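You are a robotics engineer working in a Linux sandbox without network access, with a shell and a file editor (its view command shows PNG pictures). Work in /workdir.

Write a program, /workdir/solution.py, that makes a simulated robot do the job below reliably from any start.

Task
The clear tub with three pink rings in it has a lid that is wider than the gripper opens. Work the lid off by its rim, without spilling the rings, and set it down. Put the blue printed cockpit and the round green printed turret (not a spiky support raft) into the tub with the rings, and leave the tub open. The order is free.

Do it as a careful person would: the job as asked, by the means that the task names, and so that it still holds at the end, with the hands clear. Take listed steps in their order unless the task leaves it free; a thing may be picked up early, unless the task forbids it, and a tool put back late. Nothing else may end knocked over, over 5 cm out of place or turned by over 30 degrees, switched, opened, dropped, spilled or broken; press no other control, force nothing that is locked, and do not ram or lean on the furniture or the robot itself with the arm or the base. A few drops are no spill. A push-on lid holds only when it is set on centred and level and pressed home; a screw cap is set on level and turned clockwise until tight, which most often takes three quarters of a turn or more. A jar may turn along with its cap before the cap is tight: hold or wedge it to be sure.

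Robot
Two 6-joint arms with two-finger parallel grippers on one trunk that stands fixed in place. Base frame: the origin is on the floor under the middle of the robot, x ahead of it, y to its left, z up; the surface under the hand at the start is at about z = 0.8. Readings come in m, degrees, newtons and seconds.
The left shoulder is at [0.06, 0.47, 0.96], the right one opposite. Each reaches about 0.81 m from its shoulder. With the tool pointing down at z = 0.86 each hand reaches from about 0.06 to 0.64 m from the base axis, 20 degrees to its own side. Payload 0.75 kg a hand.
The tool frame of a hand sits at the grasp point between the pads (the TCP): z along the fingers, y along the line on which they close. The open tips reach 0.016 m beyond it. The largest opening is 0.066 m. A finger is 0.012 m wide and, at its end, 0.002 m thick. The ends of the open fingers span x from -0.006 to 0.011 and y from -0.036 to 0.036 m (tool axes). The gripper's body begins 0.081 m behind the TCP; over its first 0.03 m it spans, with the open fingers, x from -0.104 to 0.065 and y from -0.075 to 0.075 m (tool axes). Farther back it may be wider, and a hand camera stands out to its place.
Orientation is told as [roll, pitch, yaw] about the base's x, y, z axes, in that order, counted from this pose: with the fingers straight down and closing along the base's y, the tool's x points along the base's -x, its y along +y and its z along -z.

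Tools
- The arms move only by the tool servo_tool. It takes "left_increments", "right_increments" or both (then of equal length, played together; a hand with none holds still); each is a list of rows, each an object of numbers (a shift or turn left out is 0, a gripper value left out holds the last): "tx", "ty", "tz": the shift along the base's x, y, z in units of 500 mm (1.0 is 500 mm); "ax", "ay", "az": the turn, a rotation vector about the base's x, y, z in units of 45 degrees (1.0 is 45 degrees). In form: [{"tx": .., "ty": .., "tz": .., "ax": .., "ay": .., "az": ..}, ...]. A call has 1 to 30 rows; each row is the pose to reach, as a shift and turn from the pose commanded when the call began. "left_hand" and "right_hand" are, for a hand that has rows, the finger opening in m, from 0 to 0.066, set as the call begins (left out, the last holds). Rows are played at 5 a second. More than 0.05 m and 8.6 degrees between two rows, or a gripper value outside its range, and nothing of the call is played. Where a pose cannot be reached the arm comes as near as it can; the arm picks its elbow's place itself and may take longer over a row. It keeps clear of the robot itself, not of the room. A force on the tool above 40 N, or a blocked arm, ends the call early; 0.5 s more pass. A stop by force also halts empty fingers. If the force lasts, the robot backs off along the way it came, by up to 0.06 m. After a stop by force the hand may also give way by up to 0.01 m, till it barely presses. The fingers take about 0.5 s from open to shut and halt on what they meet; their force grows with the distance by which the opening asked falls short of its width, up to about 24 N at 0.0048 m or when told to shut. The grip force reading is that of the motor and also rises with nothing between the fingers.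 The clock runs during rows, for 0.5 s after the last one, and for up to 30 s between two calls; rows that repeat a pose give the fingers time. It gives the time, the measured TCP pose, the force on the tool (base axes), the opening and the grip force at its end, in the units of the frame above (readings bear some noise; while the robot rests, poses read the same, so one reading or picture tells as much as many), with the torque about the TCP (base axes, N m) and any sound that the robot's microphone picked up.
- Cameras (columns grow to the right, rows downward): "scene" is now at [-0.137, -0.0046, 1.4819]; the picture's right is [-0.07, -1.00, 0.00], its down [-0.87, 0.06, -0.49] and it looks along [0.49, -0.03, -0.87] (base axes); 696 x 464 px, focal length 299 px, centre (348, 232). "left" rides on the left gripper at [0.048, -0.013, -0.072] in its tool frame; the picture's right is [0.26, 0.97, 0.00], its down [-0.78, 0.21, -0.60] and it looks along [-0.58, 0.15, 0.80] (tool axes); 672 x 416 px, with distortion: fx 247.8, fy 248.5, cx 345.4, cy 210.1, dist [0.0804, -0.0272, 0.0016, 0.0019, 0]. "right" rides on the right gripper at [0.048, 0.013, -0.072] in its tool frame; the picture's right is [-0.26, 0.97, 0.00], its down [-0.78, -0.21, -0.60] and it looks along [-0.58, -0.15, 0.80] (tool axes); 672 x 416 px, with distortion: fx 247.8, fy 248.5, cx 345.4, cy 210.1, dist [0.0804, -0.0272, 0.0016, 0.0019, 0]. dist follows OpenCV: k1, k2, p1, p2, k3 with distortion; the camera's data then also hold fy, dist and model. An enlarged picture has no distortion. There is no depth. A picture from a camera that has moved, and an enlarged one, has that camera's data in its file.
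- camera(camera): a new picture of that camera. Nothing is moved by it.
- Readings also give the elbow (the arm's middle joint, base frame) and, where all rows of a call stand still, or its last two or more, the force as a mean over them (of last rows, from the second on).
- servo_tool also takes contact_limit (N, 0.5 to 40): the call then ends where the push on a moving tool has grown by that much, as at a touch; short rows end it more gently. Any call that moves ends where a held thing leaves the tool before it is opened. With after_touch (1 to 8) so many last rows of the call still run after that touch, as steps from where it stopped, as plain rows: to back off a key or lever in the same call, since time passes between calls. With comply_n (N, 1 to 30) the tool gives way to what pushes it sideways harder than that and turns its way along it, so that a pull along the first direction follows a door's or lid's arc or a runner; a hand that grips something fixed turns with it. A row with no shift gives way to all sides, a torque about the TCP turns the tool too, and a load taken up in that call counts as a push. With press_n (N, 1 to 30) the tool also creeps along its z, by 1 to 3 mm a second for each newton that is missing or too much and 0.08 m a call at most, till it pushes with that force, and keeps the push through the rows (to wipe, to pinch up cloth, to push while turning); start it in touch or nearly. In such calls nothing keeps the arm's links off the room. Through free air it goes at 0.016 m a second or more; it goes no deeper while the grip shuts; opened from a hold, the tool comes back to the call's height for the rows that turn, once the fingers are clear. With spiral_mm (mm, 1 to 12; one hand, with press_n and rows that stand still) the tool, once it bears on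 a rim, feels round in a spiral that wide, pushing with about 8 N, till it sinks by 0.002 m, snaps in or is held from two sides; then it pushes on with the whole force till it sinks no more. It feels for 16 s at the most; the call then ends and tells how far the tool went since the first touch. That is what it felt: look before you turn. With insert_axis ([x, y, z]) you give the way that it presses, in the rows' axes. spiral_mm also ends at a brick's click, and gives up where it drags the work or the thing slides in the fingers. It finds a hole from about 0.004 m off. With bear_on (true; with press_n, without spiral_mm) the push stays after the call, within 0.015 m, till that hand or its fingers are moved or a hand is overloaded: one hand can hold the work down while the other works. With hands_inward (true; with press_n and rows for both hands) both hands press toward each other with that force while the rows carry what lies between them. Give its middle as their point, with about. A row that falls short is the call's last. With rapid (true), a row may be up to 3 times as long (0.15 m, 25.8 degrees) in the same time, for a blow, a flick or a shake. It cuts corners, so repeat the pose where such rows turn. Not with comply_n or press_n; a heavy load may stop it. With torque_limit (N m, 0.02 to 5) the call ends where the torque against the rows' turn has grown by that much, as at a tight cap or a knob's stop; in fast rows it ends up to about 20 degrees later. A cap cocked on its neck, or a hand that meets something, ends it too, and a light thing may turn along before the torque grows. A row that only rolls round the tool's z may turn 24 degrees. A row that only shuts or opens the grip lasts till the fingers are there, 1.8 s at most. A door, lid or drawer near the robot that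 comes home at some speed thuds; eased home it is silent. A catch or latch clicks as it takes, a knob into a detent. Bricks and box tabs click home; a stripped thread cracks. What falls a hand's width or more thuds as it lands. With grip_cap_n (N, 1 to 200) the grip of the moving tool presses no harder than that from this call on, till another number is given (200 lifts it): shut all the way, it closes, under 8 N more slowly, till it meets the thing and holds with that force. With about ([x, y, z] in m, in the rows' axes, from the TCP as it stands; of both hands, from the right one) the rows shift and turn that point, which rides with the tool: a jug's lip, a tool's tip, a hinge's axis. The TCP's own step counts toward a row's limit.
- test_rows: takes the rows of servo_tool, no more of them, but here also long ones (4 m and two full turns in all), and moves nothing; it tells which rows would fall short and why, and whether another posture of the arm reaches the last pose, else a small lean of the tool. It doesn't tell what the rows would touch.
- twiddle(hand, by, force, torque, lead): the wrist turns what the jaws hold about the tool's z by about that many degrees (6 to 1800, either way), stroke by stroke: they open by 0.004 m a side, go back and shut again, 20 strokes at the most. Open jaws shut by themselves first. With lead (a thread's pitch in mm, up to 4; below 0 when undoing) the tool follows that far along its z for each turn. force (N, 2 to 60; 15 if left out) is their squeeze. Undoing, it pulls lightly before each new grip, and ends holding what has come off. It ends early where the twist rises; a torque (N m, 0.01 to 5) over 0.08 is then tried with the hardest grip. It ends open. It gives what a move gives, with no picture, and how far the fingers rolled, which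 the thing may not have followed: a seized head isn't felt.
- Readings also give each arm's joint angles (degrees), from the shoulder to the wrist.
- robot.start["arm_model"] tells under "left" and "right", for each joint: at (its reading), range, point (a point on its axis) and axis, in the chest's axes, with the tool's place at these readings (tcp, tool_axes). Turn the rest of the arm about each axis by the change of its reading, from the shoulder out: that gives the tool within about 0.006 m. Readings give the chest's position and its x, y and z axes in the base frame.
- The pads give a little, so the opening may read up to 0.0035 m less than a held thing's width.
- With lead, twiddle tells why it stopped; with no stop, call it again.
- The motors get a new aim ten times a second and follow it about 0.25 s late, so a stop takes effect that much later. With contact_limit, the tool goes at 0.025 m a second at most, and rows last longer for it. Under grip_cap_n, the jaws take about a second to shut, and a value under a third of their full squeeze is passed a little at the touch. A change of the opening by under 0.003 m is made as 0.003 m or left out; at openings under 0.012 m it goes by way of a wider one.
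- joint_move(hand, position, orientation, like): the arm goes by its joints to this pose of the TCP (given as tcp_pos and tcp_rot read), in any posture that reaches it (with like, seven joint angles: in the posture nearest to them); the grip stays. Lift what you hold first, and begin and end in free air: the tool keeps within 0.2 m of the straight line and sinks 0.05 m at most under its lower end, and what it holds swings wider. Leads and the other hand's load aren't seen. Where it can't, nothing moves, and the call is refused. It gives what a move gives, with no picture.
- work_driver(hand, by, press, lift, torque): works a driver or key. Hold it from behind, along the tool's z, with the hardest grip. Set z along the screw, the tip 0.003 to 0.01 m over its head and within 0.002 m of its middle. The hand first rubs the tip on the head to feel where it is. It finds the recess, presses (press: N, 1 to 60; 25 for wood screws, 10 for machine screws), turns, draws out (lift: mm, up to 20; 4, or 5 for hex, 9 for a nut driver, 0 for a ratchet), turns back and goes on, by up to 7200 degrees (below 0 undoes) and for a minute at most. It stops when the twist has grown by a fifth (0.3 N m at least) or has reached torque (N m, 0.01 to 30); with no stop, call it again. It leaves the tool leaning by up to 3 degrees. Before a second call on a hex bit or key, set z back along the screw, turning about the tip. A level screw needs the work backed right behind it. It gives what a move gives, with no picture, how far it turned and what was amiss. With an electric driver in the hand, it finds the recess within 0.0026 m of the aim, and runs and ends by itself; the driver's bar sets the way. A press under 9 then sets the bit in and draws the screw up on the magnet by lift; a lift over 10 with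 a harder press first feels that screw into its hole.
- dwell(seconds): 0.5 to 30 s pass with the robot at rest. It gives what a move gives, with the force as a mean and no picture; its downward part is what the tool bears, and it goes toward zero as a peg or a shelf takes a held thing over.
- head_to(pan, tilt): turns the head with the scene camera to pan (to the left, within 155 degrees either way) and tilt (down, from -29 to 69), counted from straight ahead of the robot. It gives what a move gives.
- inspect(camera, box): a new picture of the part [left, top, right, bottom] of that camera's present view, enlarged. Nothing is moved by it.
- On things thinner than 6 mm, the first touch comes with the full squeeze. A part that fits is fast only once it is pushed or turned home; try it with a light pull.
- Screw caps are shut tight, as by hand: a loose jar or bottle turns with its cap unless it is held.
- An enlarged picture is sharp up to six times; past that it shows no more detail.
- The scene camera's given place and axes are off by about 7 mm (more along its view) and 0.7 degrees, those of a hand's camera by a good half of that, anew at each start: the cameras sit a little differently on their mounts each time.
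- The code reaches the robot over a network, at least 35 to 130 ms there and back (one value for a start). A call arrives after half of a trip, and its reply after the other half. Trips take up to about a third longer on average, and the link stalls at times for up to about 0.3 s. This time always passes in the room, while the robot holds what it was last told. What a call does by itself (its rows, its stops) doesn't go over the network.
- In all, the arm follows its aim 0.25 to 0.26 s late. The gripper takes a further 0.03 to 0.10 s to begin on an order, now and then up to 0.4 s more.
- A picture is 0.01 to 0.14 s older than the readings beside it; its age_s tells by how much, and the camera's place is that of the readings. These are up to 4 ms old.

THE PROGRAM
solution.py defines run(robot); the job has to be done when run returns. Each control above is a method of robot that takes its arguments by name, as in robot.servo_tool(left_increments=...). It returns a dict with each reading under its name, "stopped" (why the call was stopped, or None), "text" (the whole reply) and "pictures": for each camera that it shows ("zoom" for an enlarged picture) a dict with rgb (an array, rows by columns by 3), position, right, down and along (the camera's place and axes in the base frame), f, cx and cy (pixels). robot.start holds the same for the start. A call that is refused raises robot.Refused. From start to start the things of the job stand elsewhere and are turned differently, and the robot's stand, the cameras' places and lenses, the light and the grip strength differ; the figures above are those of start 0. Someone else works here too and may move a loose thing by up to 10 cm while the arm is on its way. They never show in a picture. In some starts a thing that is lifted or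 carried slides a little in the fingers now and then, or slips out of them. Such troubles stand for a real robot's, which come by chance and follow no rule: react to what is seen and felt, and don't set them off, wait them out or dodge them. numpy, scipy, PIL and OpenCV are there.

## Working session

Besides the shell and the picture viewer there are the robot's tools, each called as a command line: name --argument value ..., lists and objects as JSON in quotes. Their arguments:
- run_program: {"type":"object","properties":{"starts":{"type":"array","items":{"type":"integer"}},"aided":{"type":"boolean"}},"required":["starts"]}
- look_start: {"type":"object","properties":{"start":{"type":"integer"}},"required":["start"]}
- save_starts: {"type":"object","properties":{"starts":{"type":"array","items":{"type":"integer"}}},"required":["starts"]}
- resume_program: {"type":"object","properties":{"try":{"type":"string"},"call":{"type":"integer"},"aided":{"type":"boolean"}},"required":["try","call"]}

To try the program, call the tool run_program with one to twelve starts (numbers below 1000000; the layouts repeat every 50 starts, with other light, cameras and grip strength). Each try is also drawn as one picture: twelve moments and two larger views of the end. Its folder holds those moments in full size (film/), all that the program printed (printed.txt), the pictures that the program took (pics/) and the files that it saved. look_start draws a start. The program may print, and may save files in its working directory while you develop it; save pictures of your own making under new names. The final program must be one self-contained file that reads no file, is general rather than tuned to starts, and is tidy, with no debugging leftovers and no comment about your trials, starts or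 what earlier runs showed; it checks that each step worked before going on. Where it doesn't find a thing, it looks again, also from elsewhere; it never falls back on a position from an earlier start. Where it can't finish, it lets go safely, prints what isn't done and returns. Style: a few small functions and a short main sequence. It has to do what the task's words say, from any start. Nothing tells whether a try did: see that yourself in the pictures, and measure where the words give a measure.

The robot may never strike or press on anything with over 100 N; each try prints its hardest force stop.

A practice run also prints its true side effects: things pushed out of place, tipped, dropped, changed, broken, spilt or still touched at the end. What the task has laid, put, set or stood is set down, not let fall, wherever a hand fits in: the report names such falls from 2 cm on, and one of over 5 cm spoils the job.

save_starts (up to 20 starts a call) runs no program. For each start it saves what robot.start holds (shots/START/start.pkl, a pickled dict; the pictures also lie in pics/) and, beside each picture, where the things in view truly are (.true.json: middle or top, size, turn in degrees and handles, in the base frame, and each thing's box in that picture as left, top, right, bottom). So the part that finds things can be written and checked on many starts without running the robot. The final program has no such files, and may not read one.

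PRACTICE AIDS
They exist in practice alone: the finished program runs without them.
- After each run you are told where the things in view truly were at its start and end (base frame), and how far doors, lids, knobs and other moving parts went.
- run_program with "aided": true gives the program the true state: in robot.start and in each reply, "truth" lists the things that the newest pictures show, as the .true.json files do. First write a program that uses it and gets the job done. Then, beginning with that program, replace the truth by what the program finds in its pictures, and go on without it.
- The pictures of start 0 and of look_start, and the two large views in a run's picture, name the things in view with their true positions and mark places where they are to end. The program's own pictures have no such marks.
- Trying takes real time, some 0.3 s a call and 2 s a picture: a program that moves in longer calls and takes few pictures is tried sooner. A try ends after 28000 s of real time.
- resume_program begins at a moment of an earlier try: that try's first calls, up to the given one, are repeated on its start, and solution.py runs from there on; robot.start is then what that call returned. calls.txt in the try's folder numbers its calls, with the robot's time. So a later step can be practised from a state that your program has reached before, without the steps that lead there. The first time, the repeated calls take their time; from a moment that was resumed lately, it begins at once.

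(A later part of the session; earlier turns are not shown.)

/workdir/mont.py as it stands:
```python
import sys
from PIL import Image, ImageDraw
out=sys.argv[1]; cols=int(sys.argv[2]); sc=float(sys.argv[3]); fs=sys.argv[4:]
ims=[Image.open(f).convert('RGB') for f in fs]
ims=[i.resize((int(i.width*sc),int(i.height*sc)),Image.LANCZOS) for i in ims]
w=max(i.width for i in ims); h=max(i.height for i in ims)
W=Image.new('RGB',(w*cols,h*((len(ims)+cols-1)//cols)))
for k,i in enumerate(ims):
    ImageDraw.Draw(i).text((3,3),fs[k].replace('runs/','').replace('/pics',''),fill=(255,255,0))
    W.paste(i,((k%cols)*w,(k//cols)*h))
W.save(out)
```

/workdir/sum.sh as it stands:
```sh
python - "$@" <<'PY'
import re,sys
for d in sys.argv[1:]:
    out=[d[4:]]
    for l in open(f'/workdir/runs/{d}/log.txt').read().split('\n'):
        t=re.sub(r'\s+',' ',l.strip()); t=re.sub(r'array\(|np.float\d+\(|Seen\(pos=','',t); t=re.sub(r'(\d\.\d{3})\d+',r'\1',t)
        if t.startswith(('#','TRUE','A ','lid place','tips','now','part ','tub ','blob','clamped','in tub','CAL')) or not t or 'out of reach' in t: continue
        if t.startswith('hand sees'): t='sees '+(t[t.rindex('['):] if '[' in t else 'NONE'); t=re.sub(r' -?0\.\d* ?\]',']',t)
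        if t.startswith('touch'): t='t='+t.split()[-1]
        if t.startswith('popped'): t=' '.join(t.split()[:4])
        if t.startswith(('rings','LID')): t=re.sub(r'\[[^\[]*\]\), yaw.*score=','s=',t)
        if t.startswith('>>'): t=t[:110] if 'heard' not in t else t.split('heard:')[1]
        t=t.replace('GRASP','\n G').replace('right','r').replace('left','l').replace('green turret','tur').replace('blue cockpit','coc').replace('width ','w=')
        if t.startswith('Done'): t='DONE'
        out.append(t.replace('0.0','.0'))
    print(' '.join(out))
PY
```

run_program --starts '[3,8,13,55,57,58,59,60,63,64,67,69]' --aided true

```text
start 3: the program ran to its end; ended at 301 s after 285 calls; force stops 0; side effects: none; picture: runs/023_start3/film.png
truly, at the start (base frame, m): print tub middle [0.33, -0.1, 0.836], turned -90.0 degrees; printed cockpit middle [0.245, 0.162, 0.812], turned -73.0 degrees; printed turret middle [0.466, 0.134, 0.814], turned 128.0 degrees; print tub lid middle [0.33, -0.1, 0.87], turned -90.0 degrees; printed collar middle [0.293, -0.153, 0.825], turned -91.0 degrees; printed collar middle [0.293, -0.101, 0.825], turned -91.0 degrees; printed collar middle [0.294, -0.049, 0.825], turned -91.0 degrees; support raft middle [0.485, -0.325, 0.812], turned -50.0 degrees; printed hull middle [0.55, -0.23, 0.815], turned -90.0 degrees; plastic scraper middle [0.548, -0.059, 0.803], turned -15.0 degrees; cockpit print middle [0.59, 0.07, 0.918], turned -90.0 degrees; turret print middle [0.59, 0.132, 0.921], turned -90.0 degrees; support raft middle [0.485, 0.205, 0.81], turned -110.0 degrees; loaded build plate middle [0.59, 0.1, 0.856], turned -90.0 degrees; sanding block middle [0.654, -0.12, 0.815], turned -90.0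 degrees; beaker middle [0.59, -0.4, 0.845], turned -90.0 degrees
truly, at the end (base frame, m): print tub middle [0.345, -0.098, 0.836], turned -89.0 degrees; printed cockpit middle [0.37, -0.129, 0.815], turned -92.0 degrees; printed turret middle [0.368, -0.077, 0.817], turned -112.0 degrees; print tub lid middle [0.352, -0.332, 0.805], turned -89.0 degrees; masking tape middle [0.49, -0.475, 0.809], turned -90.0 degrees; support raft middle [0.485, -0.325, 0.812], turned -50.0 degrees; sponge middle [0.51, -0.56, 0.816]; beaker middle [0.59, -0.4, 0.845], turned -90.0 degrees; printed collar middle [0.309, -0.153, 0.825], turned -90.0 degrees; steel parts tray middle [0.57, 0.35, 0.81], turned -88.0 degrees; printed collar middle [0.52, 0.66, 0.813], turned -50.0 degrees; support raft middle [0.485, 0.205, 0.81], turned -110.0 degrees; printed cockpit middle [0.57, 0.31, 0.814], turned -70.0 degrees; support raft middle [0.61, 0.5, 0.808], turned -25.0 degrees; stirring bar middle [0.61, -0.53, 0.805], turned -70.0 degrees; printed collar middle [0.309, -0.1, 0.825], turned -90.0 degrees
truly, parts that move: kitchen scale tare button slides from 0 (shut) to 2 (open) mm: -0 at the start, -0 to -0 on the way, -0 at the end; stirrer knob turns from 0 (shut) to 180 (open) degrees: 0 at the start, 0 to 0 on the way, 0 at the end
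Done: the lid is off, and the cockpit and the turret are in the tub.

start 8: the program ran to its end; ended at 248 s after 217 calls; force stops 2, the hardest at 40 N; side effects: none; picture: runs/023_start8/film.png
truly, at the start (base frame, m): print tub middle [0.38, -0.2, 0.836], turned -90.0 degrees; printed cockpit middle [0.352, 0.168, 0.812], turned -38.0 degrees; printed turret middle [0.562, 0.015, 0.814], turned -23.0 degrees; print tub lid middle [0.38, -0.2, 0.87], turned -90.0 degrees; printed collar middle [0.343, -0.253, 0.825], turned -91.0 degrees; printed collar middle [0.343, -0.201, 0.825], turned -91.0 degrees; printed collar middle [0.344, -0.149, 0.825], turned -91.0 degrees; support raft middle [0.535, 0.105, 0.81], turned -110.0 degrees; printed hull middle [0.6, -0.33, 0.815], turned -90.0 degrees; support raft middle [0.535, -0.425, 0.812], turned -50.0 degrees; turret print middle [0.64, 0.032, 0.921], turned -90.0 degrees; plastic scraper middle [0.598, -0.16, 0.803], turned -15.0 degrees; cockpit print middle [0.64, -0.03, 0.918], turned -90.0 degrees; loaded build plate middle [0.64, 0.0, 0.856], turned -90.0 degrees; printed cockpit middle [0.62, 0.21, 0.814], turned -70.0 degrees; sanding block middle [0.704, -0.22, 0.815], turned -90.0 degrees
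truly, at the end (base frame, m): print tub middle [0.38, -0.198, 0.836], turned -90.0 degrees; printed cockpit middle [0.406, -0.23, 0.815], turned 95.0 degrees; printed turret middle [0.384, -0.186, 0.817], turned 76.0 degrees; print tub lid middle [0.392, -0.426, 0.805], turned -91.0 degrees; printed collar middle [0.343, -0.251, 0.825], turned -91.0 degrees; support raft middle [0.535, -0.425, 0.812], turned -50.0 degrees; printed collar middle [0.344, -0.199, 0.825], turned -91.0 degrees; masking tape middle [0.54, -0.575, 0.809], turned -90.0 degrees; printed collar middle [0.57, 0.56, 0.813], turned -50.0 degrees; printed collar middle [0.345, -0.147, 0.825], turned -91.0 degrees; beaker middle [0.64, -0.5, 0.845], turned -90.0 degrees; sponge middle [0.56, -0.66, 0.816]; printed hull middle [0.6, -0.33, 0.815], turned -90.0 degrees
truly, parts that move: kitchen scale tare button slides from 0 (shut) to 2 (open) mm: -0 at the start, -0 to -0 on the way, -0 at the end; stirrer knob turns from 0 (shut) to 180 (open) degrees: 0 at the start, 0 to 0 on the way, 0 at the end
Done: the lid is off, and the cockpit and the turret are in the tub.

start 13: the program ran to its end; ended at 260 s after 250 calls; force stops 0; side effects: none; picture: runs/023_start13/film.png
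truly, at the start (base frame, m): print tub middle [0.43, -0.1, 0.836], turned -90.0 degrees; printed cockpit middle [0.546, 0.071, 0.812], turned 169.0 degrees; printed turret middle [0.603, 0.046, 0.814], turned 112.0 degrees; print tub lid middle [0.43, -0.1, 0.87], turned -90.0 degrees; printed collar middle [0.393, -0.153, 0.825], turned -91.0 degrees; printed collar middle [0.393, -0.101, 0.825], turned -91.0 degrees; printed collar middle [0.394, -0.049, 0.825], turned -91.0 degrees; support raft middle [0.585, -0.325, 0.812], turned -50.0 degrees; printed hull middle [0.65, -0.23, 0.815], turned -90.0 degrees; support raft middle [0.585, 0.205, 0.81], turned -110.0 degrees; plastic scraper middle [0.648, -0.059, 0.803], turned -15.0 degrees; cockpit print middle [0.69, 0.07, 0.918], turned -90.0 degrees; turret print middle [0.69, 0.132, 0.921], turned -90.0 degrees
truly, at the end (base frame, m): print tub middle [0.351, -0.155, 0.836], turned -59.0 degrees; printed cockpit middle [0.374, -0.179, 0.815], turned 129.0 degrees; printed turret middle [0.316, -0.003, 0.814], turned 82.0 degrees; print tub lid middle [0.456, -0.339, 0.805], turned -81.0 degrees; printed collar middle [0.347, -0.225, 0.825], turned -62.0 degrees; printed collar middle [0.323, -0.176, 0.825], turned -61.0 degrees; masking tape middle [0.59, -0.475, 0.809], turned -90.0 degrees; printed collar middle [0.296, -0.13, 0.825], turned -61.0 degrees; support raft middle [0.585, -0.325, 0.812], turned -50.0 degrees; sponge middle [0.61, -0.56, 0.816]
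truly, parts that move: kitchen scale tare button slides from 0 (shut) to 2 (open) mm: -0 at the start, -0 to -0 on the way, -0 at the end; stirrer knob turns from 0 (shut) to 180 (open) degrees: 0 at the start, 0 to 0 on the way, 0 at the end
Not done: I cannot see the open tub

start 55: the program ran to its end; ended at 235 s after 208 calls; force stops 0; side effects: none; picture: runs/023_start55/film.png
truly, at the start (base frame, m): print tub middle [0.38, -0.2, 0.836], turned -90.0 degrees; printed cockpit middle [0.365, -0.005, 0.812], turned -169.0 degrees; printed turret middle [0.397, 0.114, 0.814], turned -174.0 degrees; print tub lid middle [0.38, -0.2, 0.87], turned -90.0 degrees; printed collar middle [0.343, -0.253, 0.825], turned -91.0 degrees; printed collar middle [0.343, -0.201, 0.825], turned -91.0 degrees; printed collar middle [0.344, -0.149, 0.825], turned -91.0 degrees; support raft middle [0.535, 0.105, 0.81], turned -110.0 degrees; support raft middle [0.535, -0.425, 0.812], turned -50.0 degrees; turret print middle [0.64, 0.032, 0.921], turned -90.0 degrees; cockpit print middle [0.64, -0.03, 0.918], turned -90.0 degrees; printed hull middle [0.6, -0.33, 0.815], turned -90.0 degrees; loaded build plate middle [0.64, 0.0, 0.856], turned -90.0 degrees; plastic scraper middle [0.598, -0.16, 0.803], turned -15.0 degrees
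truly, at the end (base frame, m): print tub middle [0.382, -0.201, 0.836], turned -89.0 degrees; printed cockpit middle [0.41, -0.229, 0.815], turned 97.0 degrees; printed turret middle [0.408, -0.177, 0.817], turned 150.0 degrees; print tub lid middle [0.389, -0.435, 0.805], turned -88.0 degrees; printed collar middle [0.346, -0.254, 0.825], turned -90.0 degrees; printed collar middle [0.346, -0.202, 0.825], turned -90.0 degrees; support raft middle [0.535, -0.425, 0.812], turned -50.0 degrees; masking tape middle [0.54, -0.575, 0.809], turned -90.0 degrees; printed collar middle [0.346, -0.15, 0.825], turned -90.0 degrees; printed collar middle [0.57, 0.56, 0.813], turned -50.0 degrees; printed hull middle [0.6, -0.33, 0.815], turned -90.0 degrees; beaker middle [0.64, -0.5, 0.845], turned -90.0 degrees; sponge middle [0.56, -0.66, 0.816]
truly, parts that move: kitchen scale tare button slides from 0 (shut) to 2 (open) mm: -0 at the start, -0 to -0 on the way, -0 at the end; stirrer knob turns from 0 (shut) to 180 (open) degrees: 0 at the start, 0 to 0 on the way, 0 at the end
Done: the lid is off, and the cockpit and the turret are in the tub.

start 57: the program ran to its end; ended at 270 s after 233 calls; force stops 0; side effects: none; picture: runs/023_start57/film.png
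truly, at the start (base frame, m): print tub middle [0.38, -0.2, 0.836], turned -90.0 degrees; printed cockpit middle [0.274, 0.133, 0.812], turned 63.0 degrees; printed turret middle [0.471, 0.124, 0.814], turned 72.0 degrees; print tub lid middle [0.38, -0.2, 0.87], turned -90.0 degrees; printed collar middle [0.344, -0.149, 0.825], turned -91.0 degrees; printed collar middle [0.343, -0.201, 0.825], turned -91.0 degrees; printed collar middle [0.343, -0.253, 0.825], turned -91.0 degrees; support raft middle [0.535, 0.105, 0.81], turned -110.0 degrees; cockpit print middle [0.64, -0.03, 0.918], turned -90.0 degrees; plastic scraper middle [0.598, -0.159, 0.803], turned -15.0 degrees; turret print middle [0.64, 0.032, 0.921], turned -90.0 degrees; loaded build plate middle [0.64, 0.0, 0.856], turned -90.0 degrees; printed hull middle [0.6, -0.33, 0.815], turned -90.0 degrees; support raft middle [0.535, -0.425, 0.812], turned -50.0 degrees; printed cockpit middle [0.62, 0.21, 0.814], turned -70.0 degrees
truly, at the end (base frame, m): print tub middle [0.377, -0.204, 0.836], turned -89.0 degrees; printed cockpit middle [0.404, -0.172, 0.815], turned -95.0 degrees; printed turret middle [0.402, -0.223, 0.817], turned -56.0 degrees; print tub lid middle [0.385, -0.432, 0.805], turned -90.0 degrees; printed collar middle [0.341, -0.258, 0.825], turned -90.0 degrees; printed collar middle [0.341, -0.206, 0.825], turned -90.0 degrees; support raft middle [0.535, -0.425, 0.812], turned -50.0 degrees; printed collar middle [0.341, -0.153, 0.825], turned -90.0 degrees; masking tape middle [0.54, -0.575, 0.809], turned -90.0 degrees; printed collar middle [0.57, 0.56, 0.813], turned -50.0 degrees; printed hull middle [0.6, -0.33, 0.815], turned -90.0 degrees; beaker middle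 [0.64, -0.5, 0.845], turned -90.0 degrees; sponge middle [0.56, -0.66, 0.816]
truly, parts that move: kitchen scale tare button slides from 0 (shut) to 2 (open) mm: -0 at the start, -0 to -0 on the way, -0 at the end; stirrer knob turns from 0 (shut) to 180 (open) degrees: 0 at the start, 0 to 0 on the way, 0 at the end
Done: the lid is off, and the cockpit and the turret are in the tub.

start 58: the program ran to its end; ended at 411 s after 386 calls; force stops 6, the hardest at 40 N; side effects: none; picture: runs/023_start58/film.png
truly, at the start (base frame, m): print tub middle [0.38, -0.2, 0.836], turned -90.0 degrees; printed cockpit middle [0.352, 0.168, 0.812], turned -38.0 degrees; printed turret middle [0.562, 0.015, 0.814], turned -23.0 degrees; print tub lid middle [0.38, -0.2, 0.87], turned -90.0 degrees; printed collar middle [0.343, -0.253, 0.825], turned -91.0 degrees; printed collar middle [0.343, -0.201, 0.825], turned -91.0 degrees; support raft middle [0.535, -0.425, 0.812], turned -50.0 degrees; printed hull middle [0.6, -0.33, 0.815], turned -90.0 degrees; printed collar middle [0.344, -0.149, 0.825], turned -91.0 degrees; plastic scraper middle [0.598, -0.16, 0.803], turned -15.0 degrees; support raft middle [0.535, 0.105, 0.81], turned -110.0 degrees; beaker middle [0.64, -0.5, 0.845], turned -90.0 degrees; masking tape middle [0.54, -0.575, 0.809], turned -90.0 degrees; turret print middle [0.64, 0.032, 0.921], turned -90.0 degrees; sanding block middle [0.704, -0.22, 0.815], turned -90.0 degrees; cockpit print middle [0.64, -0.03, 0.918], turned -90.0 degrees
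truly, at the end (base frame, m): print tub middle [0.376, -0.196, 0.836], turned -90.0 degrees; printed cockpit middle [0.381, -0.238, 0.815], turned -86.0 degrees; printed turret middle [0.568, -0.049, 0.814], turned 34.0 degrees; print tub lid middle [0.384, -0.427, 0.805], turned -91.0 degrees; printed collar middle [0.338, -0.252, 0.825], turned -91.0 degrees; support raft middle [0.535, -0.425, 0.812], turned -50.0 degrees; printed collar middle [0.339, -0.199, 0.825], turned -89.0 degrees; masking tape middle [0.54, -0.575, 0.809], turned -90.0 degrees; printed collar middle [0.57, 0.56, 0.813], turned -50.0 degrees; printed collar middle [0.34, -0.147, 0.825], turned -92.0 degrees; beaker middle [0.64, -0.5, 0.845], turned -90.0 degrees; printed hull middle [0.6, -0.33, 0.815], turned -90.0 degrees; sponge middle [0.56, -0.66, 0.816]
truly, parts that move: kitchen scale tare button slides from 0 (shut) to 2 (open) mm: -0 at the start, -0 to -0 on the way, -0 at the end; stirrer knob turns from 0 (shut) to 180 (open) degrees: 0 at the start, 0 to 0 on the way, 0 at the end
Not done: the parts are not both in the tub

start 59: the program ran to its end; ended at 225 s after 205 calls; force stops 0; side effects: none; picture: runs/023_start59/film.png
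truly, at the start (base frame, m): print tub middle [0.38, -0.15, 0.836], turned -90.0 degrees; printed cockpit middle [0.429, 0.038, 0.812], turned -86.0 degrees; printed turret middle [0.344, 0.021, 0.814], turned -38.0 degrees; print tub lid middle [0.38, -0.15, 0.87], turned -90.0 degrees; printed collar middle [0.344, -0.099, 0.825], turned -91.0 degrees; printed collar middle [0.343, -0.203, 0.825], turned -91.0 degrees; printed collar middle [0.343, -0.151, 0.825], turned -91.0 degrees; support raft middle [0.535, 0.155, 0.81], turned -110.0 degrees; cockpit print middle [0.64, 0.02, 0.918], turned -90.0 degrees; turret print middle [0.64, 0.082, 0.921], turned -90.0 degrees; support raft middle [0.535, -0.375, 0.812], turned -50.0 degrees; loaded build plate middle [0.64, 0.05, 0.856], turned -90.0 degrees; printed hull middle [0.6, -0.28, 0.815], turned -90.0 degrees; plastic scraper middle [0.598, -0.11, 0.803], turned -15.0 degrees
truly, at the end (base frame, m): print tub middle [0.372, -0.148, 0.836], turned -90.0 degrees; printed cockpit middle [0.396, -0.125, 0.815], turned -89.0 degrees; printed turret middle [0.397, -0.179, 0.817], turned -35.0 degrees; print tub lid middle [0.384, -0.381, 0.805], turned -91.0 degrees; printed collar middle [0.335, -0.203, 0.825], turned -91.0 degrees; support raft middle [0.535, -0.375, 0.812], turned -50.0 degrees; masking tape middle [0.54, -0.525, 0.809], turned -90.0 degrees; printed collar middle [0.336, -0.152, 0.825], turned -92.0 degrees; sponge middle [0.56, -0.61, 0.816]; printed collar middle [0.57, 0.61, 0.813], turned -50.0 degrees; beaker middle [0.64, -0.45, 0.845], turned -90.0 degrees; printed collar middle [0.337, -0.1, 0.825], turned -91.0 degrees; printed hull middle [0.6, -0.28, 0.815], turned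 -90.0 degrees
truly, parts that move: kitchen scale tare button slides from 0 (shut) to 2 (open) mm: -0 at the start, -0 to -0 on the way, -0 at the end; stirrer knob turns from 0 (shut) to 180 (open) degrees: 0 at the start, 0 to 0 on the way, 0 at the end
Done: the lid is off, and the cockpit and the turret are in the tub.

start 60: the program ran to its end; ended at 197 s after 183 calls; force stops 0; side effects: none; picture: runs/023_start60/film.png
truly, at the start (base frame, m): print tub middle [0.43, -0.2, 0.836], turned -90.0 degrees; printed cockpit middle [0.336, 0.071, 0.812], turned -162.0 degrees; printed turret middle [0.557, -0.052, 0.814], turned -82.0 degrees; print tub lid middle [0.43, -0.2, 0.87], turned -90.0 degrees; printed collar middle [0.393, -0.253, 0.825], turned -91.0 degrees; printed collar middle [0.393, -0.201, 0.825], turned -91.0 degrees; support raft middle [0.585, -0.425, 0.812], turned -50.0 degrees; printed collar middle [0.394, -0.149, 0.825], turned -91.0 degrees; printed hull middle [0.65, -0.33, 0.815], turned -90.0 degrees; masking tape middle [0.59, -0.575, 0.809], turned -90.0 degrees; beaker middle [0.69, -0.5, 0.845], turned -90.0 degrees; support raft middle [0.585, 0.105, 0.81], turned -110.0 degrees; plastic scraper middle [0.648, -0.16, 0.803], turned -15.0 degrees; sponge middle [0.61, -0.66, 0.816]; turret print middle [0.69, 0.032, 0.921], turned -90.0 degrees; sanding block middle [0.754, -0.22, 0.815], turned -90.0 degrees
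truly, at the end (base frame, m): print tub middle [0.43, -0.201, 0.836], turned -90.0 degrees; printed cockpit middle [0.46, -0.231, 0.815], turned 91.0 degrees; printed turret middle [0.453, -0.168, 0.817], turned -123.0 degrees; print tub lid middle [0.424, -0.434, 0.805], turned -89.0 degrees; printed collar middle [0.393, -0.254, 0.825], turned -91.0 degrees; printed collar middle [0.394, -0.202, 0.825], turned -91.0 degrees; support raft middle [0.585, -0.425, 0.812], turned -50.0 degrees; printed collar middle [0.395, -0.149, 0.825], turned -91.0 degrees; masking tape middle [0.59, -0.575, 0.809], turned -90.0 degrees
truly, parts that move: kitchen scale tare button slides from 0 (shut) to 2 (open) mm: -0 at the start, -0 to -0 on the way, -0 at the end; stirrer knob turns from 0 (shut) to 180 (open) degrees: 0 at the start, 0 to 0 on the way, 0 at the end
Done: the lid is off, and the cockpit and the turret are in the tub.

start 63: the program ran to its end; ended at 275 s after 262 calls; force stops 0; side effects: none; picture: runs/023_start63/film.png
truly, at the start (base frame, m): print tub middle [0.43, -0.1, 0.836], turned -90.0 degrees; printed cockpit middle [0.546, 0.071, 0.812], turned 169.0 degrees; printed turret middle [0.603, 0.046, 0.814], turned 112.0 degrees; print tub lid middle [0.43, -0.1, 0.87], turned -90.0 degrees; printed collar middle [0.394, -0.049, 0.825], turned -91.0 degrees; printed collar middle [0.393, -0.153, 0.825], turned -91.0 degrees; printed collar middle [0.393, -0.101, 0.825], turned -91.0 degrees; support raft middle [0.585, 0.205, 0.81], turned -110.0 degrees; support raft middle [0.585, -0.325, 0.812], turned -50.0 degrees; cockpit print middle [0.69, 0.07, 0.918], turned -90.0 degrees; turret print middle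 [0.69, 0.132, 0.921], turned -90.0 degrees
truly, at the end (base frame, m): print tub middle [0.43, -0.101, 0.836], turned -88.0 degrees; printed cockpit middle [0.46, -0.125, 0.815], turned 100.0 degrees; printed turret middle [0.452, -0.077, 0.817], turned 81.0 degrees; print tub lid middle [0.431, -0.325, 0.805], turned -89.0 degrees; masking tape middle [0.59, -0.475, 0.809], turned -90.0 degrees; printed collar middle [0.394, -0.155, 0.825], turned -89.0 degrees; support raft middle [0.585, -0.325, 0.812], turned -50.0 degrees; sponge middle [0.61, -0.56, 0.816]; printed collar middle [0.394, -0.103, 0.825], turned -90.0 degrees
truly, parts that move: kitchen scale tare button slides from 0 (shut) to 2 (open) mm: -0 at the start, -0 to -0 on the way, -0 at the end; stirrer knob turns from 0 (shut) to 180 (open) degrees: 0 at the start, 0 to 0 on the way, 0 at the end
Done: the lid is off, and the cockpit and the turret are in the tub.

start 64: the program ran to its end; ended at 232 s after 215 calls; force stops 0; side effects: none; picture: runs/023_start64/film.png
truly, at the start (base frame, m): print tub middle [0.33, -0.15, 0.836], turned -90.0 degrees; printed cockpit middle [0.224, 0.191, 0.812], turned -75.0 degrees; printed turret middle [0.447, -0.026, 0.814], turned -137.0 degrees; print tub lid middle [0.33, -0.15, 0.87], turned -90.0 degrees; printed collar middle [0.293, -0.151, 0.825], turned -91.0 degrees; printed collar middle [0.293, -0.203, 0.825], turned -91.0 degrees; printed collar middle [0.294, -0.099, 0.825], turned -91.0 degrees; turret print middle [0.59, 0.082, 0.921], turned -90.0 degrees; cockpit print middle [0.59, 0.02, 0.918], turned -90.0 degrees; support raft middle [0.485, 0.155, 0.81], turned -110.0 degrees; plastic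 scraper middle [0.548, -0.109, 0.803], turned -15.0 degrees; loaded build plate middle [0.59, 0.05, 0.856], turned -90.0 degrees; printed hull middle [0.55, -0.28, 0.815], turned -90.0 degrees; support raft middle [0.485, -0.375, 0.812], turned -50.0 degrees; sanding block middle [0.654, -0.17, 0.815], turned -90.0 degrees
truly, at the end (base frame, m): print tub middle [0.336, -0.148, 0.836], turned -90.0 degrees; printed cockpit middle [0.356, -0.12, 0.815], turned -90.0 degrees; printed turret middle [0.354, -0.17, 0.817], turned 156.0 degrees; print tub lid middle [0.334, -0.382, 0.805], turned -90.0 degrees; support raft middle [0.485, -0.375, 0.812], turned -50.0 degrees; masking tape middle [0.49, -0.525, 0.809], turned -90.0 degrees; printed collar middle [0.298, -0.201, 0.825], turned -91.0 degrees; sponge middle [0.51, -0.61, 0.816]; beaker middle [0.59, -0.45, 0.845], turned -90.0 degrees; printed collar middle [0.3, -0.149, 0.825], turned -91.0 degrees; printed collar middle [0.52, 0.61, 0.813], turned -50.0 degrees; printed hull middle [0.55, -0.28, 0.815], turned -90.0 degrees; steel parts tray middle [0.57, 0.3, 0.81], turned -88.0 degrees; support raft middle [0.61, 0.45, 0.808], turned -25.0 degrees; printed collar middle [0.301, -0.097, 0.825], turned -91.0 degrees; printed cockpit middle [0.57, 0.26, 0.814], turned -70.0 degrees
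truly, parts that move: kitchen scale tare button slides from 0 (shut) to 2 (open) mm: -0 at the start, -0 to -0 on the way, -0 at the end; stirrer knob turns from 0 (shut) to 180 (open) degrees: 0 at the start, 0 to 0 on the way, 0 at the end
Done: the lid is off, and the cockpit and the turret are in the tub.

start 67: the program ran to its end; ended at 261 s after 246 calls; force stops 0; side effects: none; picture: runs/023_start67/film.png
truly, at the start (base frame, m): print tub middle [0.38, -0.15, 0.836], turned -90.0 degrees; printed cockpit middle [0.367, 0.182, 0.812], turned -173.0 degrees; printed turret middle [0.401, 0.002, 0.814], turned 48.0 degrees; print tub lid middle [0.38, -0.15, 0.87], turned -90.0 degrees; printed collar middle [0.344, -0.099, 0.825], turned -91.0 degrees; printed collar middle [0.343, -0.203, 0.825], turned -91.0 degrees; printed collar middle [0.343, -0.151, 0.825], turned -91.0 degrees; support raft middle [0.535, 0.155, 0.81], turned -110.0 degrees; turret print middle [0.64, 0.082, 0.921], turned -90.0 degrees; cockpit print middle [0.64, 0.02, 0.918], turned -90.0 degrees; loaded build plate middle [0.64, 0.05, 0.856], turned -90.0 degrees; support raft middle [0.535, -0.375, 0.812], turned -50.0 degrees
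truly, at the end (base frame, m): print tub middle [0.381, -0.156, 0.836], turned -91.0 degrees; printed cockpit middle [0.406, -0.188, 0.815], turned -86.0 degrees; printed turret middle [0.408, -0.138, 0.817], turned 49.0 degrees; print tub lid middle [0.379, -0.384, 0.805], turned -90.0 degrees; printed collar middle [0.343, -0.208, 0.825], turned -91.0 degrees; support raft middle [0.535, -0.375, 0.812], turned -50.0 degrees; masking tape middle [0.54, -0.525, 0.809], turned -90.0 degrees; printed collar middle [0.344, -0.156, 0.825], turned -91.0 degrees; sponge middle [0.56, -0.61, 0.816]; printed collar middle [0.57, 0.61, 0.813], turned -50.0 degrees; beaker middle [0.64, -0.45, 0.845], turned -90.0 degrees; printed collar middle [0.346, -0.103, 0.825], turned -91.0 degrees; printed hull middle [0.6, -0.28, 0.815], turned -90.0 degrees
truly, parts that move: kitchen scale tare button slides from 0 (shut) to 2 (open) mm: -0 at the start, -0 to -0 on the way, -0 at the end; stirrer knob turns from 0 (shut) to 180 (open) degrees: 0 at the start, 0 to 0 on the way, 0 at the end
Done: the lid is off, and the cockpit and the turret are in the tub.

start 69: the program ran to its end; ended at 217 s after 209 calls; force stops 0; side effects: none; picture: runs/023_start69/film.png
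truly, at the start (base frame, m): print tub middle [0.38, -0.2, 0.836], turned -90.0 degrees; printed cockpit middle [0.346, -0.049, 0.812], turned -27.0 degrees; printed turret middle [0.412, 0.142, 0.814], turned -45.0 degrees; print tub lid middle [0.38, -0.2, 0.87], turned -90.0 degrees; printed collar middle [0.343, -0.253, 0.825], turned -91.0 degrees; printed collar middle [0.343, -0.201, 0.825], turned -91.0 degrees; printed collar middle [0.344, -0.149, 0.825], turned -91.0 degrees; support raft middle [0.535, -0.425, 0.812], turned -50.0 degrees; printed hull middle [0.6, -0.33, 0.815], turned -90.0 degrees; support raft middle [0.535, 0.105, 0.81], turned -110.0 degrees; plastic scraper middle [0.598, -0.16, 0.803], turned -15.0 degrees; turret print middle [0.64, 0.032, 0.921], turned -90.0 degrees; cockpit print middle [0.64, -0.03, 0.918], turned -90.0 degrees; beaker middle [0.64, -0.5, 0.845], turned -90.0 degrees; masking tape middle [0.54, -0.575, 0.809], turned -90.0 degrees; loaded build plate middle [0.64, 0.0, 0.856], turned -90.0 degrees
truly, at the end (base frame, m): print tub middle [0.376, -0.196, 0.836], turned -89.0 degrees; printed cockpit middle [0.401, -0.224, 0.815], turned -88.0 degrees; printed turret middle [0.399, -0.165, 0.817], turned -74.0 degrees; print tub lid middle [0.387, -0.429, 0.805], turned -89.0 degrees; printed collar middle [0.339, -0.252, 0.825], turned -91.0 degrees; printed collar middle [0.339, -0.2, 0.825], turned -90.0 degrees; support raft middle [0.535, -0.425, 0.812], turned -50.0 degrees; masking tape middle [0.54, -0.575, 0.809], turned -90.0 degrees; printed collar middle [0.34, -0.148, 0.825], turned -90.0 degrees; printed collar middle [0.57, 0.56, 0.813], turned -50.0 degrees; printed hull middle [0.6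, -0.33, 0.815], turned -90.0 degrees; beaker middle [0.64, -0.5, 0.845], turned -90.0 degrees; sponge middle [0.56, -0.66, 0.816]
truly, parts that move: kitchen scale tare button slides from 0 (shut) to 2 (open) mm: -0 at the start, -0 to -0 on the way, -0 at the end; stirrer knob turns from 0 (shut) to 180 (open) degrees: 0 at the start, 0 to 0 on the way, 0 at the end
Done: the lid is off, and the cockpit and the turret are in the tub.
```

```bash
cd /workdir && ./sum.sh $(ls runs | grep ^023)
```

```text
start13  pop popped True toe 4.5  snap  pop popped True toe 1.5 rings [-.015 .014] s=0.305)) LID 0.319 [.004 .016 0. ] 2.5 None 
 G l coc -.012 [0.557 .07 ] 20 -107 sees [-.008 .010] sees [-.002 -.001] t=-.002 miss .004 .000 w=.029 put l .019 
 G r coc -.012 [0.321 .01 ] 0 119 sees [-.025 .012] sees [ .003 -.008] t=.002 miss -.001 -.003 w=.031 over tub 0.33 [0. 0.] .0 put r .006 
 G l tur -.021 [0.618 .045] 40 -37 sees [-.024 .001] sees [ .002 -.006] t=.001 miss .019 .004 w=.026 put l -.001 Not done: I cannot see the open tub
start3  pop popped True toe 4.5  snap popped False toe 1.5  pop popped True toe 7.5 rings [-.021 .012] None LID 0.388 [-.003 .008 0. ] 0.5 s=0.205)) 
 G l coc .012 [0.253 0.178] 4 17 sees [-.007 -.016] sees [-.001 -.000] t=.000 miss -.000 .000 w=.030 put l .002 
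 G r coc .006 [0.278 .084] 4 -68 sees [-.011 -.011] sees [-.001 .000] t=.000 miss -.000 .002 w=.030 over tub 0.28 [0. 0.] .0 put r .007 
 G l tur .008 [0.482 0.151] 12 -126 sees [-.010 -.018] sees [-.001 .000] t=.000 miss .002 .000 w=.034 put l .007 
 G r tur .007 [0.282 .083] 4 -52 sees [-.014 -.014] sees [-.000 0.] t=-.000 miss .000 .003 w=.035 over tub 0.3 [-.001 0. ] 1.5 put r .011 DONE
start55  pop popped True toe 4.5 rings [-.02 .009] s=0.273)) LID 0.438 [.001 .005 0. ] 2.0 None 
 G r coc .019 [ 0.375 -.012] 0 101 sees [-.010 .009] sees [ .000 -.001] t=.001 miss .001 -.002 w=.031 over tub 0.32 [-.001 0. ] -0.5 put r .007 
 G l tur .02 [0.408 0.109] 0 -46 sees [-.004 .004] sees [-.000 -.000] t=.000 miss .001 -.001 w=.037 put l .001 
 G r tur .019 [ 0.323 -.018] 0 15 sees [-.011 .005] sees [ .002 -.001] t=.001 miss .004 -.003 w=.035 over tub 0.3 [0. 0.] .0 put r .011 DONE
start57  pop popped True toe 4.5 rings [-.02 .008] s=0.269)) LID 0.372 [-.002 .009 0. ] 0.5 None 
 G l tur .019 [0.454 0.13 ] 0 -26 sees [.022 .006] sees [-0. -.006] t=.001 miss .003 -.001 w=.035 put l .000 
 G r tur .013 [ 0.294 -.029] 4 92 sees [.016 .006] sees [-.000 -.001] t=-.001 miss .003 .001 w=.036 over tub 0.28 [0. 0.] .0 put r .004 
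 G l coc -.005 [0.254 0.136] 4 -28 sees [.027 .011] sees [-.002 -.005] t=.000 miss .001 -.004 w=.030 put l .003 
 G r coc .013 [ 0.295 -.022] 0 110 sees [.016 .006] sees [-.000 -.002] t=-.000 miss .004 .001 w=.030 over tub 0.28 [-.001 0. ] 0.5 put r .003 DONE
start58  pop popped True toe 4.5 rings [-.019 .012] None LID 0.355 [.007 .014 0. ] -1.0 None 
 G l coc .019 [0.352 0.16 ] 0 -124 sees [ .002 -.002] sees [-.001 .000] t=.002 miss .000 -.003 w=.030 put l .004 
 G r coc .017 [ 0.314 -.029] 0 115 sees [-.017 .015] sees [ .004 -.004] t=.005 miss -.003 -.004 w=.031 over tub 0.26 [0. .001] .0 put r .010 
 G r tur -.029 [0.567 .005] 36 43 sees [.011 .011] sees [.004 .001] >> 200.2 stopped in row 1 (r hand): the force on the tool passed its limit at 40 N (the readings are from  t=.008 miss .006 -.017 >> 204.1 stopped in row 1 (r hand): the force on the tool passed its limit at 40 N (the readings are from  w=.023 
 G r tur -.017 [0.55 .013] 40 45 sees [.017 .008] sees [.005 .006] t=.009 miss .007 -.007 >> 233.7 stopped in row 1 (r hand): the force on the tool passed its limit at 40 N (the readings are from  w=.0 
 G r tur -.015 [0.544 .009] 32 79 sees [-.000 .013] sees [ .002 -.001] t=.007 miss -.001 -.000 w=.0 
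 G r tur -.002 [ 0.529 -.026] 32 -19 sees [-.017 .001] sees [ .004 -.002] t=-.007 miss None .0 >> 287.3 stopped in row 1 (r hand): the force on the tool passed its limit at 40 N (the readings are from  w=.038 over tub 0.26 [-.001 -.001] 0.5 put r .006 
 G r tur -.008 [ 0.553 -.02 ] 36 -3 sees [-.019 -.000] sees [ .001 -.002] t=-.005 miss None .0 w=.0 
 G r tur -.030 [ 0.562 -.015] 36 132 sees [-.005 .004] sees [ .001 -.002] t=.004 miss -.000 .001 w=.0 
 G r tur -.033 [ 0.573 -.011] 36 107 sees [-.003 .007] sees [ .001 -.001] t=.005 miss -.001 -.000 w=.0 
 G r tur -.031 [ 0.573 -.029] 32 -62 sees [.001 .000] sees [ .002 -.003] >> 393.0 stopped in row 1 (r hand): the force on the tool passed its limit at 40 N (the readings are from  t=.003 miss .014 .002 >> 398.7 stopped in row 1 (r hand): the force on the tool passed its limit at 40 N (the readings are from  w=.0 Not done: the parts are not both in the tub
start59  pop popped True toe 4.5 rings [-.019 .01 ] s=0.313)) LID 0.422 [.001 .008 0. ] -0.5 s=0.202)) 
 G r tur .011 [0.349 .021] 0 -1 sees [-.001 -.000] sees [ .001 -.000] t=.002 miss .003 -.001 w=.035 over tub 0.33 [0. 0.] .0 put r .003 
 G l coc .018 [0.432 .038] 0 3 sees [-.003 -.007] sees [-.000 0.] t=-.000 miss .000 .001 w=.030 put l -.001 
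 G r coc .014 [0.316 .022] 0 -59 sees [-.001 -.004] sees [.000 0.] t=.002 miss .001 -.000 w=.030 over tub 0.31 [-.001 0. ] .0 put r .004 DONE
start60  pop popped True toe 4.5 rings [-.017 .009] s=0.251)) LID 0.413 [-.009 .009 0. ] .0 None 
 G r coc -.007 [0.329 .08 ] 20 105 sees [ .005 -.021] sees [-.000 .000] t=-.001 miss .007 .002 w=.030 over tub 0.27 [0. 0.] .0 put r .015 
 G r tur -.016 [ 0.55 -.043] 20 41 sees [ .005 -.013] sees [.000 .001] t=.002 miss -.001 .001 w=.036 over tub 0.28 [-.001 -.002] .0 put r .011 DONE
start63  pop popped True toe 4.5 rings [-.017 .007] s=0.303)) LID 0.324 [0. .018 0. ] .0 None 
 G l coc -.012 [0.537 .07 ] 16 -104 sees [.015 .009] sees [-.001 .001] t=-.002 miss .004 -.002 w=.030 put l .010 
 G r coc -.005 [0.323 .019] 0 117 sees [-.001 .009] sees [ .002 -.004] t=.005 miss -.008 .000 w=.031 over tub 0.35 [0. 0.] .0 put r .009 
 G l tur -.022 [0.597 .045] 40 -38 sees [-.001 .002] sees [-.000 -.002] t=.001 miss .009 .001 w=.033 put l .014 
 G r tur -.005 [0.302 .028] 0 4 sees [-.004 .004] sees [ .002 -.003] t=.006 miss .001 -.003 w=.035 over tub 0.33 [0. 0.] .0 put r .009 DONE
start64  pop popped True toe 4.5 rings [-.021 .009] s=0.274)) LID 0.406 [.001 .011 0. ] -1.5 None 
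 G r tur -.002 [ 0.435 -.03 ] 0 65 sees [.006 .010] sees [ .002 -.002] t=.005 miss .000 -.002 w=.036 over tub 0.34 [0. .001] .0 put r .011 
 G l coc -.002 [0.216 0.189] 16 14 sees [.009 .005] sees [-.000 -.000] t=.000 miss -.001 .001 w=.031 put l .013 
 G r coc .018 [0.271 .019] 0 -73 sees [.000 .005] sees [ .002 -.001] t=.006 miss .001 .000 w=.031 over tub 0.38 [0. 0.] 1.0 put r .012 DONE
start67  pop popped True toe 4.5 rings [-.019 .013] s=0.237)) LID 0.382 [-.002 .008 0. ] -0.5 None 
 G l coc .019 [0.369 0.19 ] 0 -85 sees [-.001 -.007] sees [-.000 .000] t=-.000 miss .000 .001 w=.030 put l -.000 
 G r coc .008 [0.305 .024] 4 -70 sees [-.001 -.021] sees [.001 .000] t=-.001 miss .002 .003 w=.031 over tub 0.29 [0. .001] .0 put r .005 
 G l tur .016 [0.406 .009] 4 -83 sees [-.002 -.007] sees [-.000 -.000] t=-.000 miss .003 .002 w=.036 put l -.000 
 G r tur .013 [0.305 .025] 0 19 sees [ .000 -.022] sees [.001 .000] t=-.000 miss .004 .000 w=.036 over tub 0.32 [-.001 .001] .0 put r .003 DONE
start69  pop popped True toe 4.5 rings [-.021 .008] s=0.228)) LID 0.339 [0. .01 0. ] 2.0 None 
 G r coc .010 [ 0.341 -.049] 16 66 sees [-.002 .018] sees [.000 .000] t=.001 miss .000 .000 w=.031 over tub 0.28 [0. 0.] -0.5 put r .008 
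 G l tur .02 [0.408 0.122] 0 -45 sees [.012 .024] sees [-.002 -.002] t=.001 miss .003 -.001 w=.035 put l .001 
 G r tur .019 [ 0.31 -.028] 0 16 sees [-.001 .022] sees [ .001 -.000] t=.003 miss .003 -.001 w=.036 over tub 0.28 [0. 0.] .0 put r .004 DONE
start8  pop popped True toe 4.5 rings [-.021 .011] s=0.201)) LID 0.410 [.009 .015 0. ] -0.5 None 
 G l coc .019 [0.345 0.166] 0 -123 sees [ .009 -.006] sees [-.001 .001] t=.001 miss .001 -.003 w=.031 put l .003 
 G r coc .016 [ 0.31 -.027] 0 -65 sees [-.008 .003] sees [ .003 -.003] t=.006 miss .001 .004 w=.031 over tub 0.27 [-.001 0. ] .0 put r .017 
 G r tur -.03 [0.559 .012] 40 44 sees [ .018 -.008] sees [.010 .008] >> 213.4 stopped in row 1 (r hand): the force on the tool passed its limit at 40 N (the readings are from  t=.008 miss -.003 -.011 w=.031 >> 229.6 stopped in row 2 (r hand): the force on the tool passed its limit at 40 N (the readings are from  over tub 0.35 [0. 0.] .0 >> 240.1 stopped in row 9 (r hand): the held thing l the tool; the commanded pose is now the measured o put r .009 DONE
```

```bash
cd /workdir && awk '/GRASP left green/{f=1} f' runs/023_start13/log.txt | sed -n '/width/,$p' | cut -c1-170 | head -24; ls runs/023_start13/pics | grep png | tail -16 | tr '\n' ' '
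```

```text
   width 0.0267
      TRUE [(' turret', [0.607, 0.057, 0.814], 114.0, 1)]
# l 235.7 [0.6074, 0.0408, 0.8301] [0.4, -37.6, -37.4] F [0.8, -1.3, -7.8] w 0.0265 32.5 J [38, 58, 0, 48, -2, 37, 2]
# l 239.3 [0.3402, -0.0272, 0.9026] [-0.2, -2.7, -64.7] F [-10.5, 19.5, -3.5] w 0.0265 32.7 J [60, 48, 0, 45, 0, 84, -4]
# l 240.2 [0.3327, -0.0278, 0.8802] [-0.3, -0.7, -65.3] F [0.1, 1.5, 4.6] w 0.0265 33.0 J [61, 50, 0, 46, 0, 84, -4]
# l 241.0 [0.3333, -0.0263, 0.8713] [0.0, -0.2, -65.1] F [1.9, -2.7, 4.9] w 0.0265 33.6 J [61, 50, 0, 47, 0, 83, -4]
# l 241.9 [0.334, -0.0255, 0.8382] [0.1, -0.2, -65.0] F [1.2, -3.9, 4.5] w 0.0265 32.8 J [61, 52, 0, 50, 0, 78, -4]
# l 245.1 [0.3346, -0.0257, 0.8144] [0.1, -0.3, -64.9] F [-4.3, 5.4, 8.5] w 0.0265 33.0 J [61, 53, 0, 52, 0, 75, -4]
   put left -0.0016
      TRUE [('int tub', [0.351, -0.155, 0.836], -59.0, 0), ('cockpit', [0.374, -0.179, 0.815], 129.0, 0), (' turret', [0.323, -0.014, 0.823], 75.0, 41), ('tub lid', [0.45
# l 246.3 [0.33, -0.0278, 0.815] [-0.3, -0.2, -65.3] F [-7.0, 9.3, 3.5] w 0.0401 0.1 J [61, 53, 0, 52, 0, 75, -4]
# l 247.8 [0.3314, -0.0227, 0.8854] [-0.3, 3.1, -65.1] F [0.1, -2.2, -7.0] w 0.0405 0.1 J [61, 52, 0, 40, 0, 91, -4]
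# l 249.0 [0.3325, -0.0249, 0.9743] [0.0, 0.4, -65.2] F [-3.9, 6.2, 0.4] w 0.0405 0.1 J [61, 57, 0, 14, 0, 110, -4]
   >> 249.0 left hand out of reach, approached as far as the arm can: row 3 (row 3: the arm is stretched; short by 0.034 m and 0.0 degrees)
# l 252.6 [0.2823, 0.4495, 1.0603] [0.3, 0.5, 0.0] F [8.2, -1.3, 1.0] w 0.0655 0.2 J [5, -25, 0, 115, 0, 91, 5]
      TRUE [(' turret', [0.316, -0.003, 0.814], 82.0, 0)]
   tub Seen(pos=array([ 0.357, -0.159,  0.874]), yaw=np.float64(31.0), score=np.float32(0.1806767))
   tub Seen(pos=array([ 0.356, -0.159,  0.874]), yaw=np.float64(30.5), score=np.float32(0.185456))
   tub Seen(pos=array([ 0.358, -0.16 ,  0.874]), yaw=np.float64(31.0), score=np.float32(0.19227834))
   tub Seen(pos=array([ 0.357, -0.159,  0.874]), yaw=np.float64(31.0), score=np.float32(0.18098538))
Not done: I cannot see the open tub
230_zoom.png 231_zoom.png 232_zoom.png 236_left.png 239_left.png 245_left.png 252_scene.png 259_scene.png 264_scene.png 265_zoom.png 267_scene.png 268_zoom.png 270_scene.png 271_zoom.png 273_scene.png 274_zoom.png 
```

```bash
cd /workdir && awk '/GRASP right green/{f=1} f' runs/023_start58/log.txt | head -30 | grep -v blob | cut -c1-150; python mont.py /tmp/m.png 3 0.66 $(ls runs/023_start58/pics/*_right.png | sed -n '5,7p;11,13p')
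```

```text
   GRASP right green turret -0.0297 [0.567 0.005] 36 43
# r 193.5 [0.5563, -0.008, 0.9407] [-0.2, -35.4, 42.9] F [-18.5, -17.3, -4.1] w 0.0619 0.2 J [43, 48, 0, 44, 0, 52, 0]
# r 194.5 [0.5244, -0.0333, 0.8614] [0.3, -33.7, 43.2] F [16.6, 14.7, -4.8] w 0.0619 0.0 J [43, 43, 0, 69, 1, 35, -1]
# r 195.2 [0.5269, -0.0335, 0.8836] [-0.3, -36.4, 43.5] F [17.7, 15.3, -3.1] w 0.0619 0.0 J [43, 40, 0, 70, 0, 33, 0]
   hand sees Seen(pos=array([0.578081  , 0.01620803, 0.807     ]), yaw=-140.26482434758805, score=np.float32(0.019599998)) [0.011  0.0113 0.002 ]
# r 196.3 [0.5504, -0.009, 0.8757] [0.1, -38.2, 43.1] F [-16.1, -15.5, -0.7] w 0.0619 0.0 J [43, 48, 0, 59, 0, 35, 0]
# r 197.1 [0.5523, -0.0072, 0.8555] [0.1, -36.1, 43.1] F [-16.0, -16.2, 0.1] w 0.0619 0.1 J [43, 51, 0, 56, 0, 37, 0]
   hand sees Seen(pos=array([0.58208062, 0.01735654, 0.807     ]), yaw=-143.01557809827264, score=np.float32(0.020590696)) [0.004  0.0011 0.    ]
# r 197.9 [0.5565, -0.005, 0.8498] [0.2, -36.2, 43.0] F [-18.2, -15.7, 1.6] w 0.0619 0.1 J [43, 52, 0, 54, 0, 38, 0]
# r 199.1 [0.5671, 0.0064, 0.8311] [0.1, -36.8, 43.0] F [-24.4, -20.8, 3.4] w 0.0618 0.1 J [43, 58, 0, 47, 0, 38, 0]
# r 200.2 [0.5685, 0.0146, 0.8247] [0.9, -36.6, 42.5] F [14.3, 13.4, 2.2] w 0.0613 0.0 J [44, 61, 0, 42, 0, 40, 0]
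   >> 200.2 stopped in row 1 (right hand): the force on the tool passed its limit at 40 N (the readings are from after the stop); the commanded pose i
# r 202.9 [0.5694, 0.0172, 0.8244] [1.1, -37.7, 42.3] F [-7.2, -6.5, 9.3] w 0.0616 0.1 J [44, 61, 0, 43, 0, 39, 1]
   touch right [-0.0057  0.0064  0.008 ] 0.008
   miss 0.0068 -0.0179
# r 204.1 [0.5677, 0.02, 0.8244] [2.3, -36.2, 41.4] F [17.1, 15.1, 3.2] w 0.0616 0.0 J [44, 63, 0, 39, 1, 42, 1]
   >> 204.1 stopped in row 1 (right hand): the force on the tool passed its limit at 40 N (the readings are from after the stop); the commanded pose i
# r 206.9 [0.5691, 0.0216, 0.8245] [2.2, -37.4, 41.3] F [3.2, 3.5, 9.4] w 0.0616 0.0 J [44, 62, 0, 40, 1, 40, 1]
# r 207.7 [0.5689, 0.0215, 0.8246] [2.3, -37.3, 41.2] F [-11.7, -11.8, 3.5] w 0.0615 0.1 J [44, 62, 0, 40, 1, 40, 1]
# r 209.2 [0.5665, 0.0235, 0.823] [2.4, -37.3, 41.4] F [-4.1, -1.6, 3.2] w 0.0231 32.5 J [44, 62, 0, 40, 1, 40, 1]
   width 0.0231
      TRUE [(' turret', [0.545, 0.023, 0.814], -16.0, 0)]
# r 210.7 [0.5692, 0.0199, 0.8245] [2.3, -37.0, 40.8] F [-19.7, -18.3, 3.1] w 0.0606 0.0 J [44, 62, 0, 40, 1, 41, 2]
# r 212.2 [0.5688, 0.0215, 0.9483] [2.2, -36.9, 41.1] F [-7.5, -6.2, 1.2] w 0.0619 0.1 J [44, 63, 0, 14, 1, 66, 2]
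   >> 212.2 right hand out of reach, approached as far as the arm can: row 5 (row 5: the arm is stretched; short by 0.031 m and 0.0 degrees)
# r 216.4 [0.2858, -0.4468, 1.066] [0.1, -0.6, 0.4] F [10.8, 2.2, 3.9] w 0.066 0.0 J [6, -25, 0, 114, 0, 91, 5]
```

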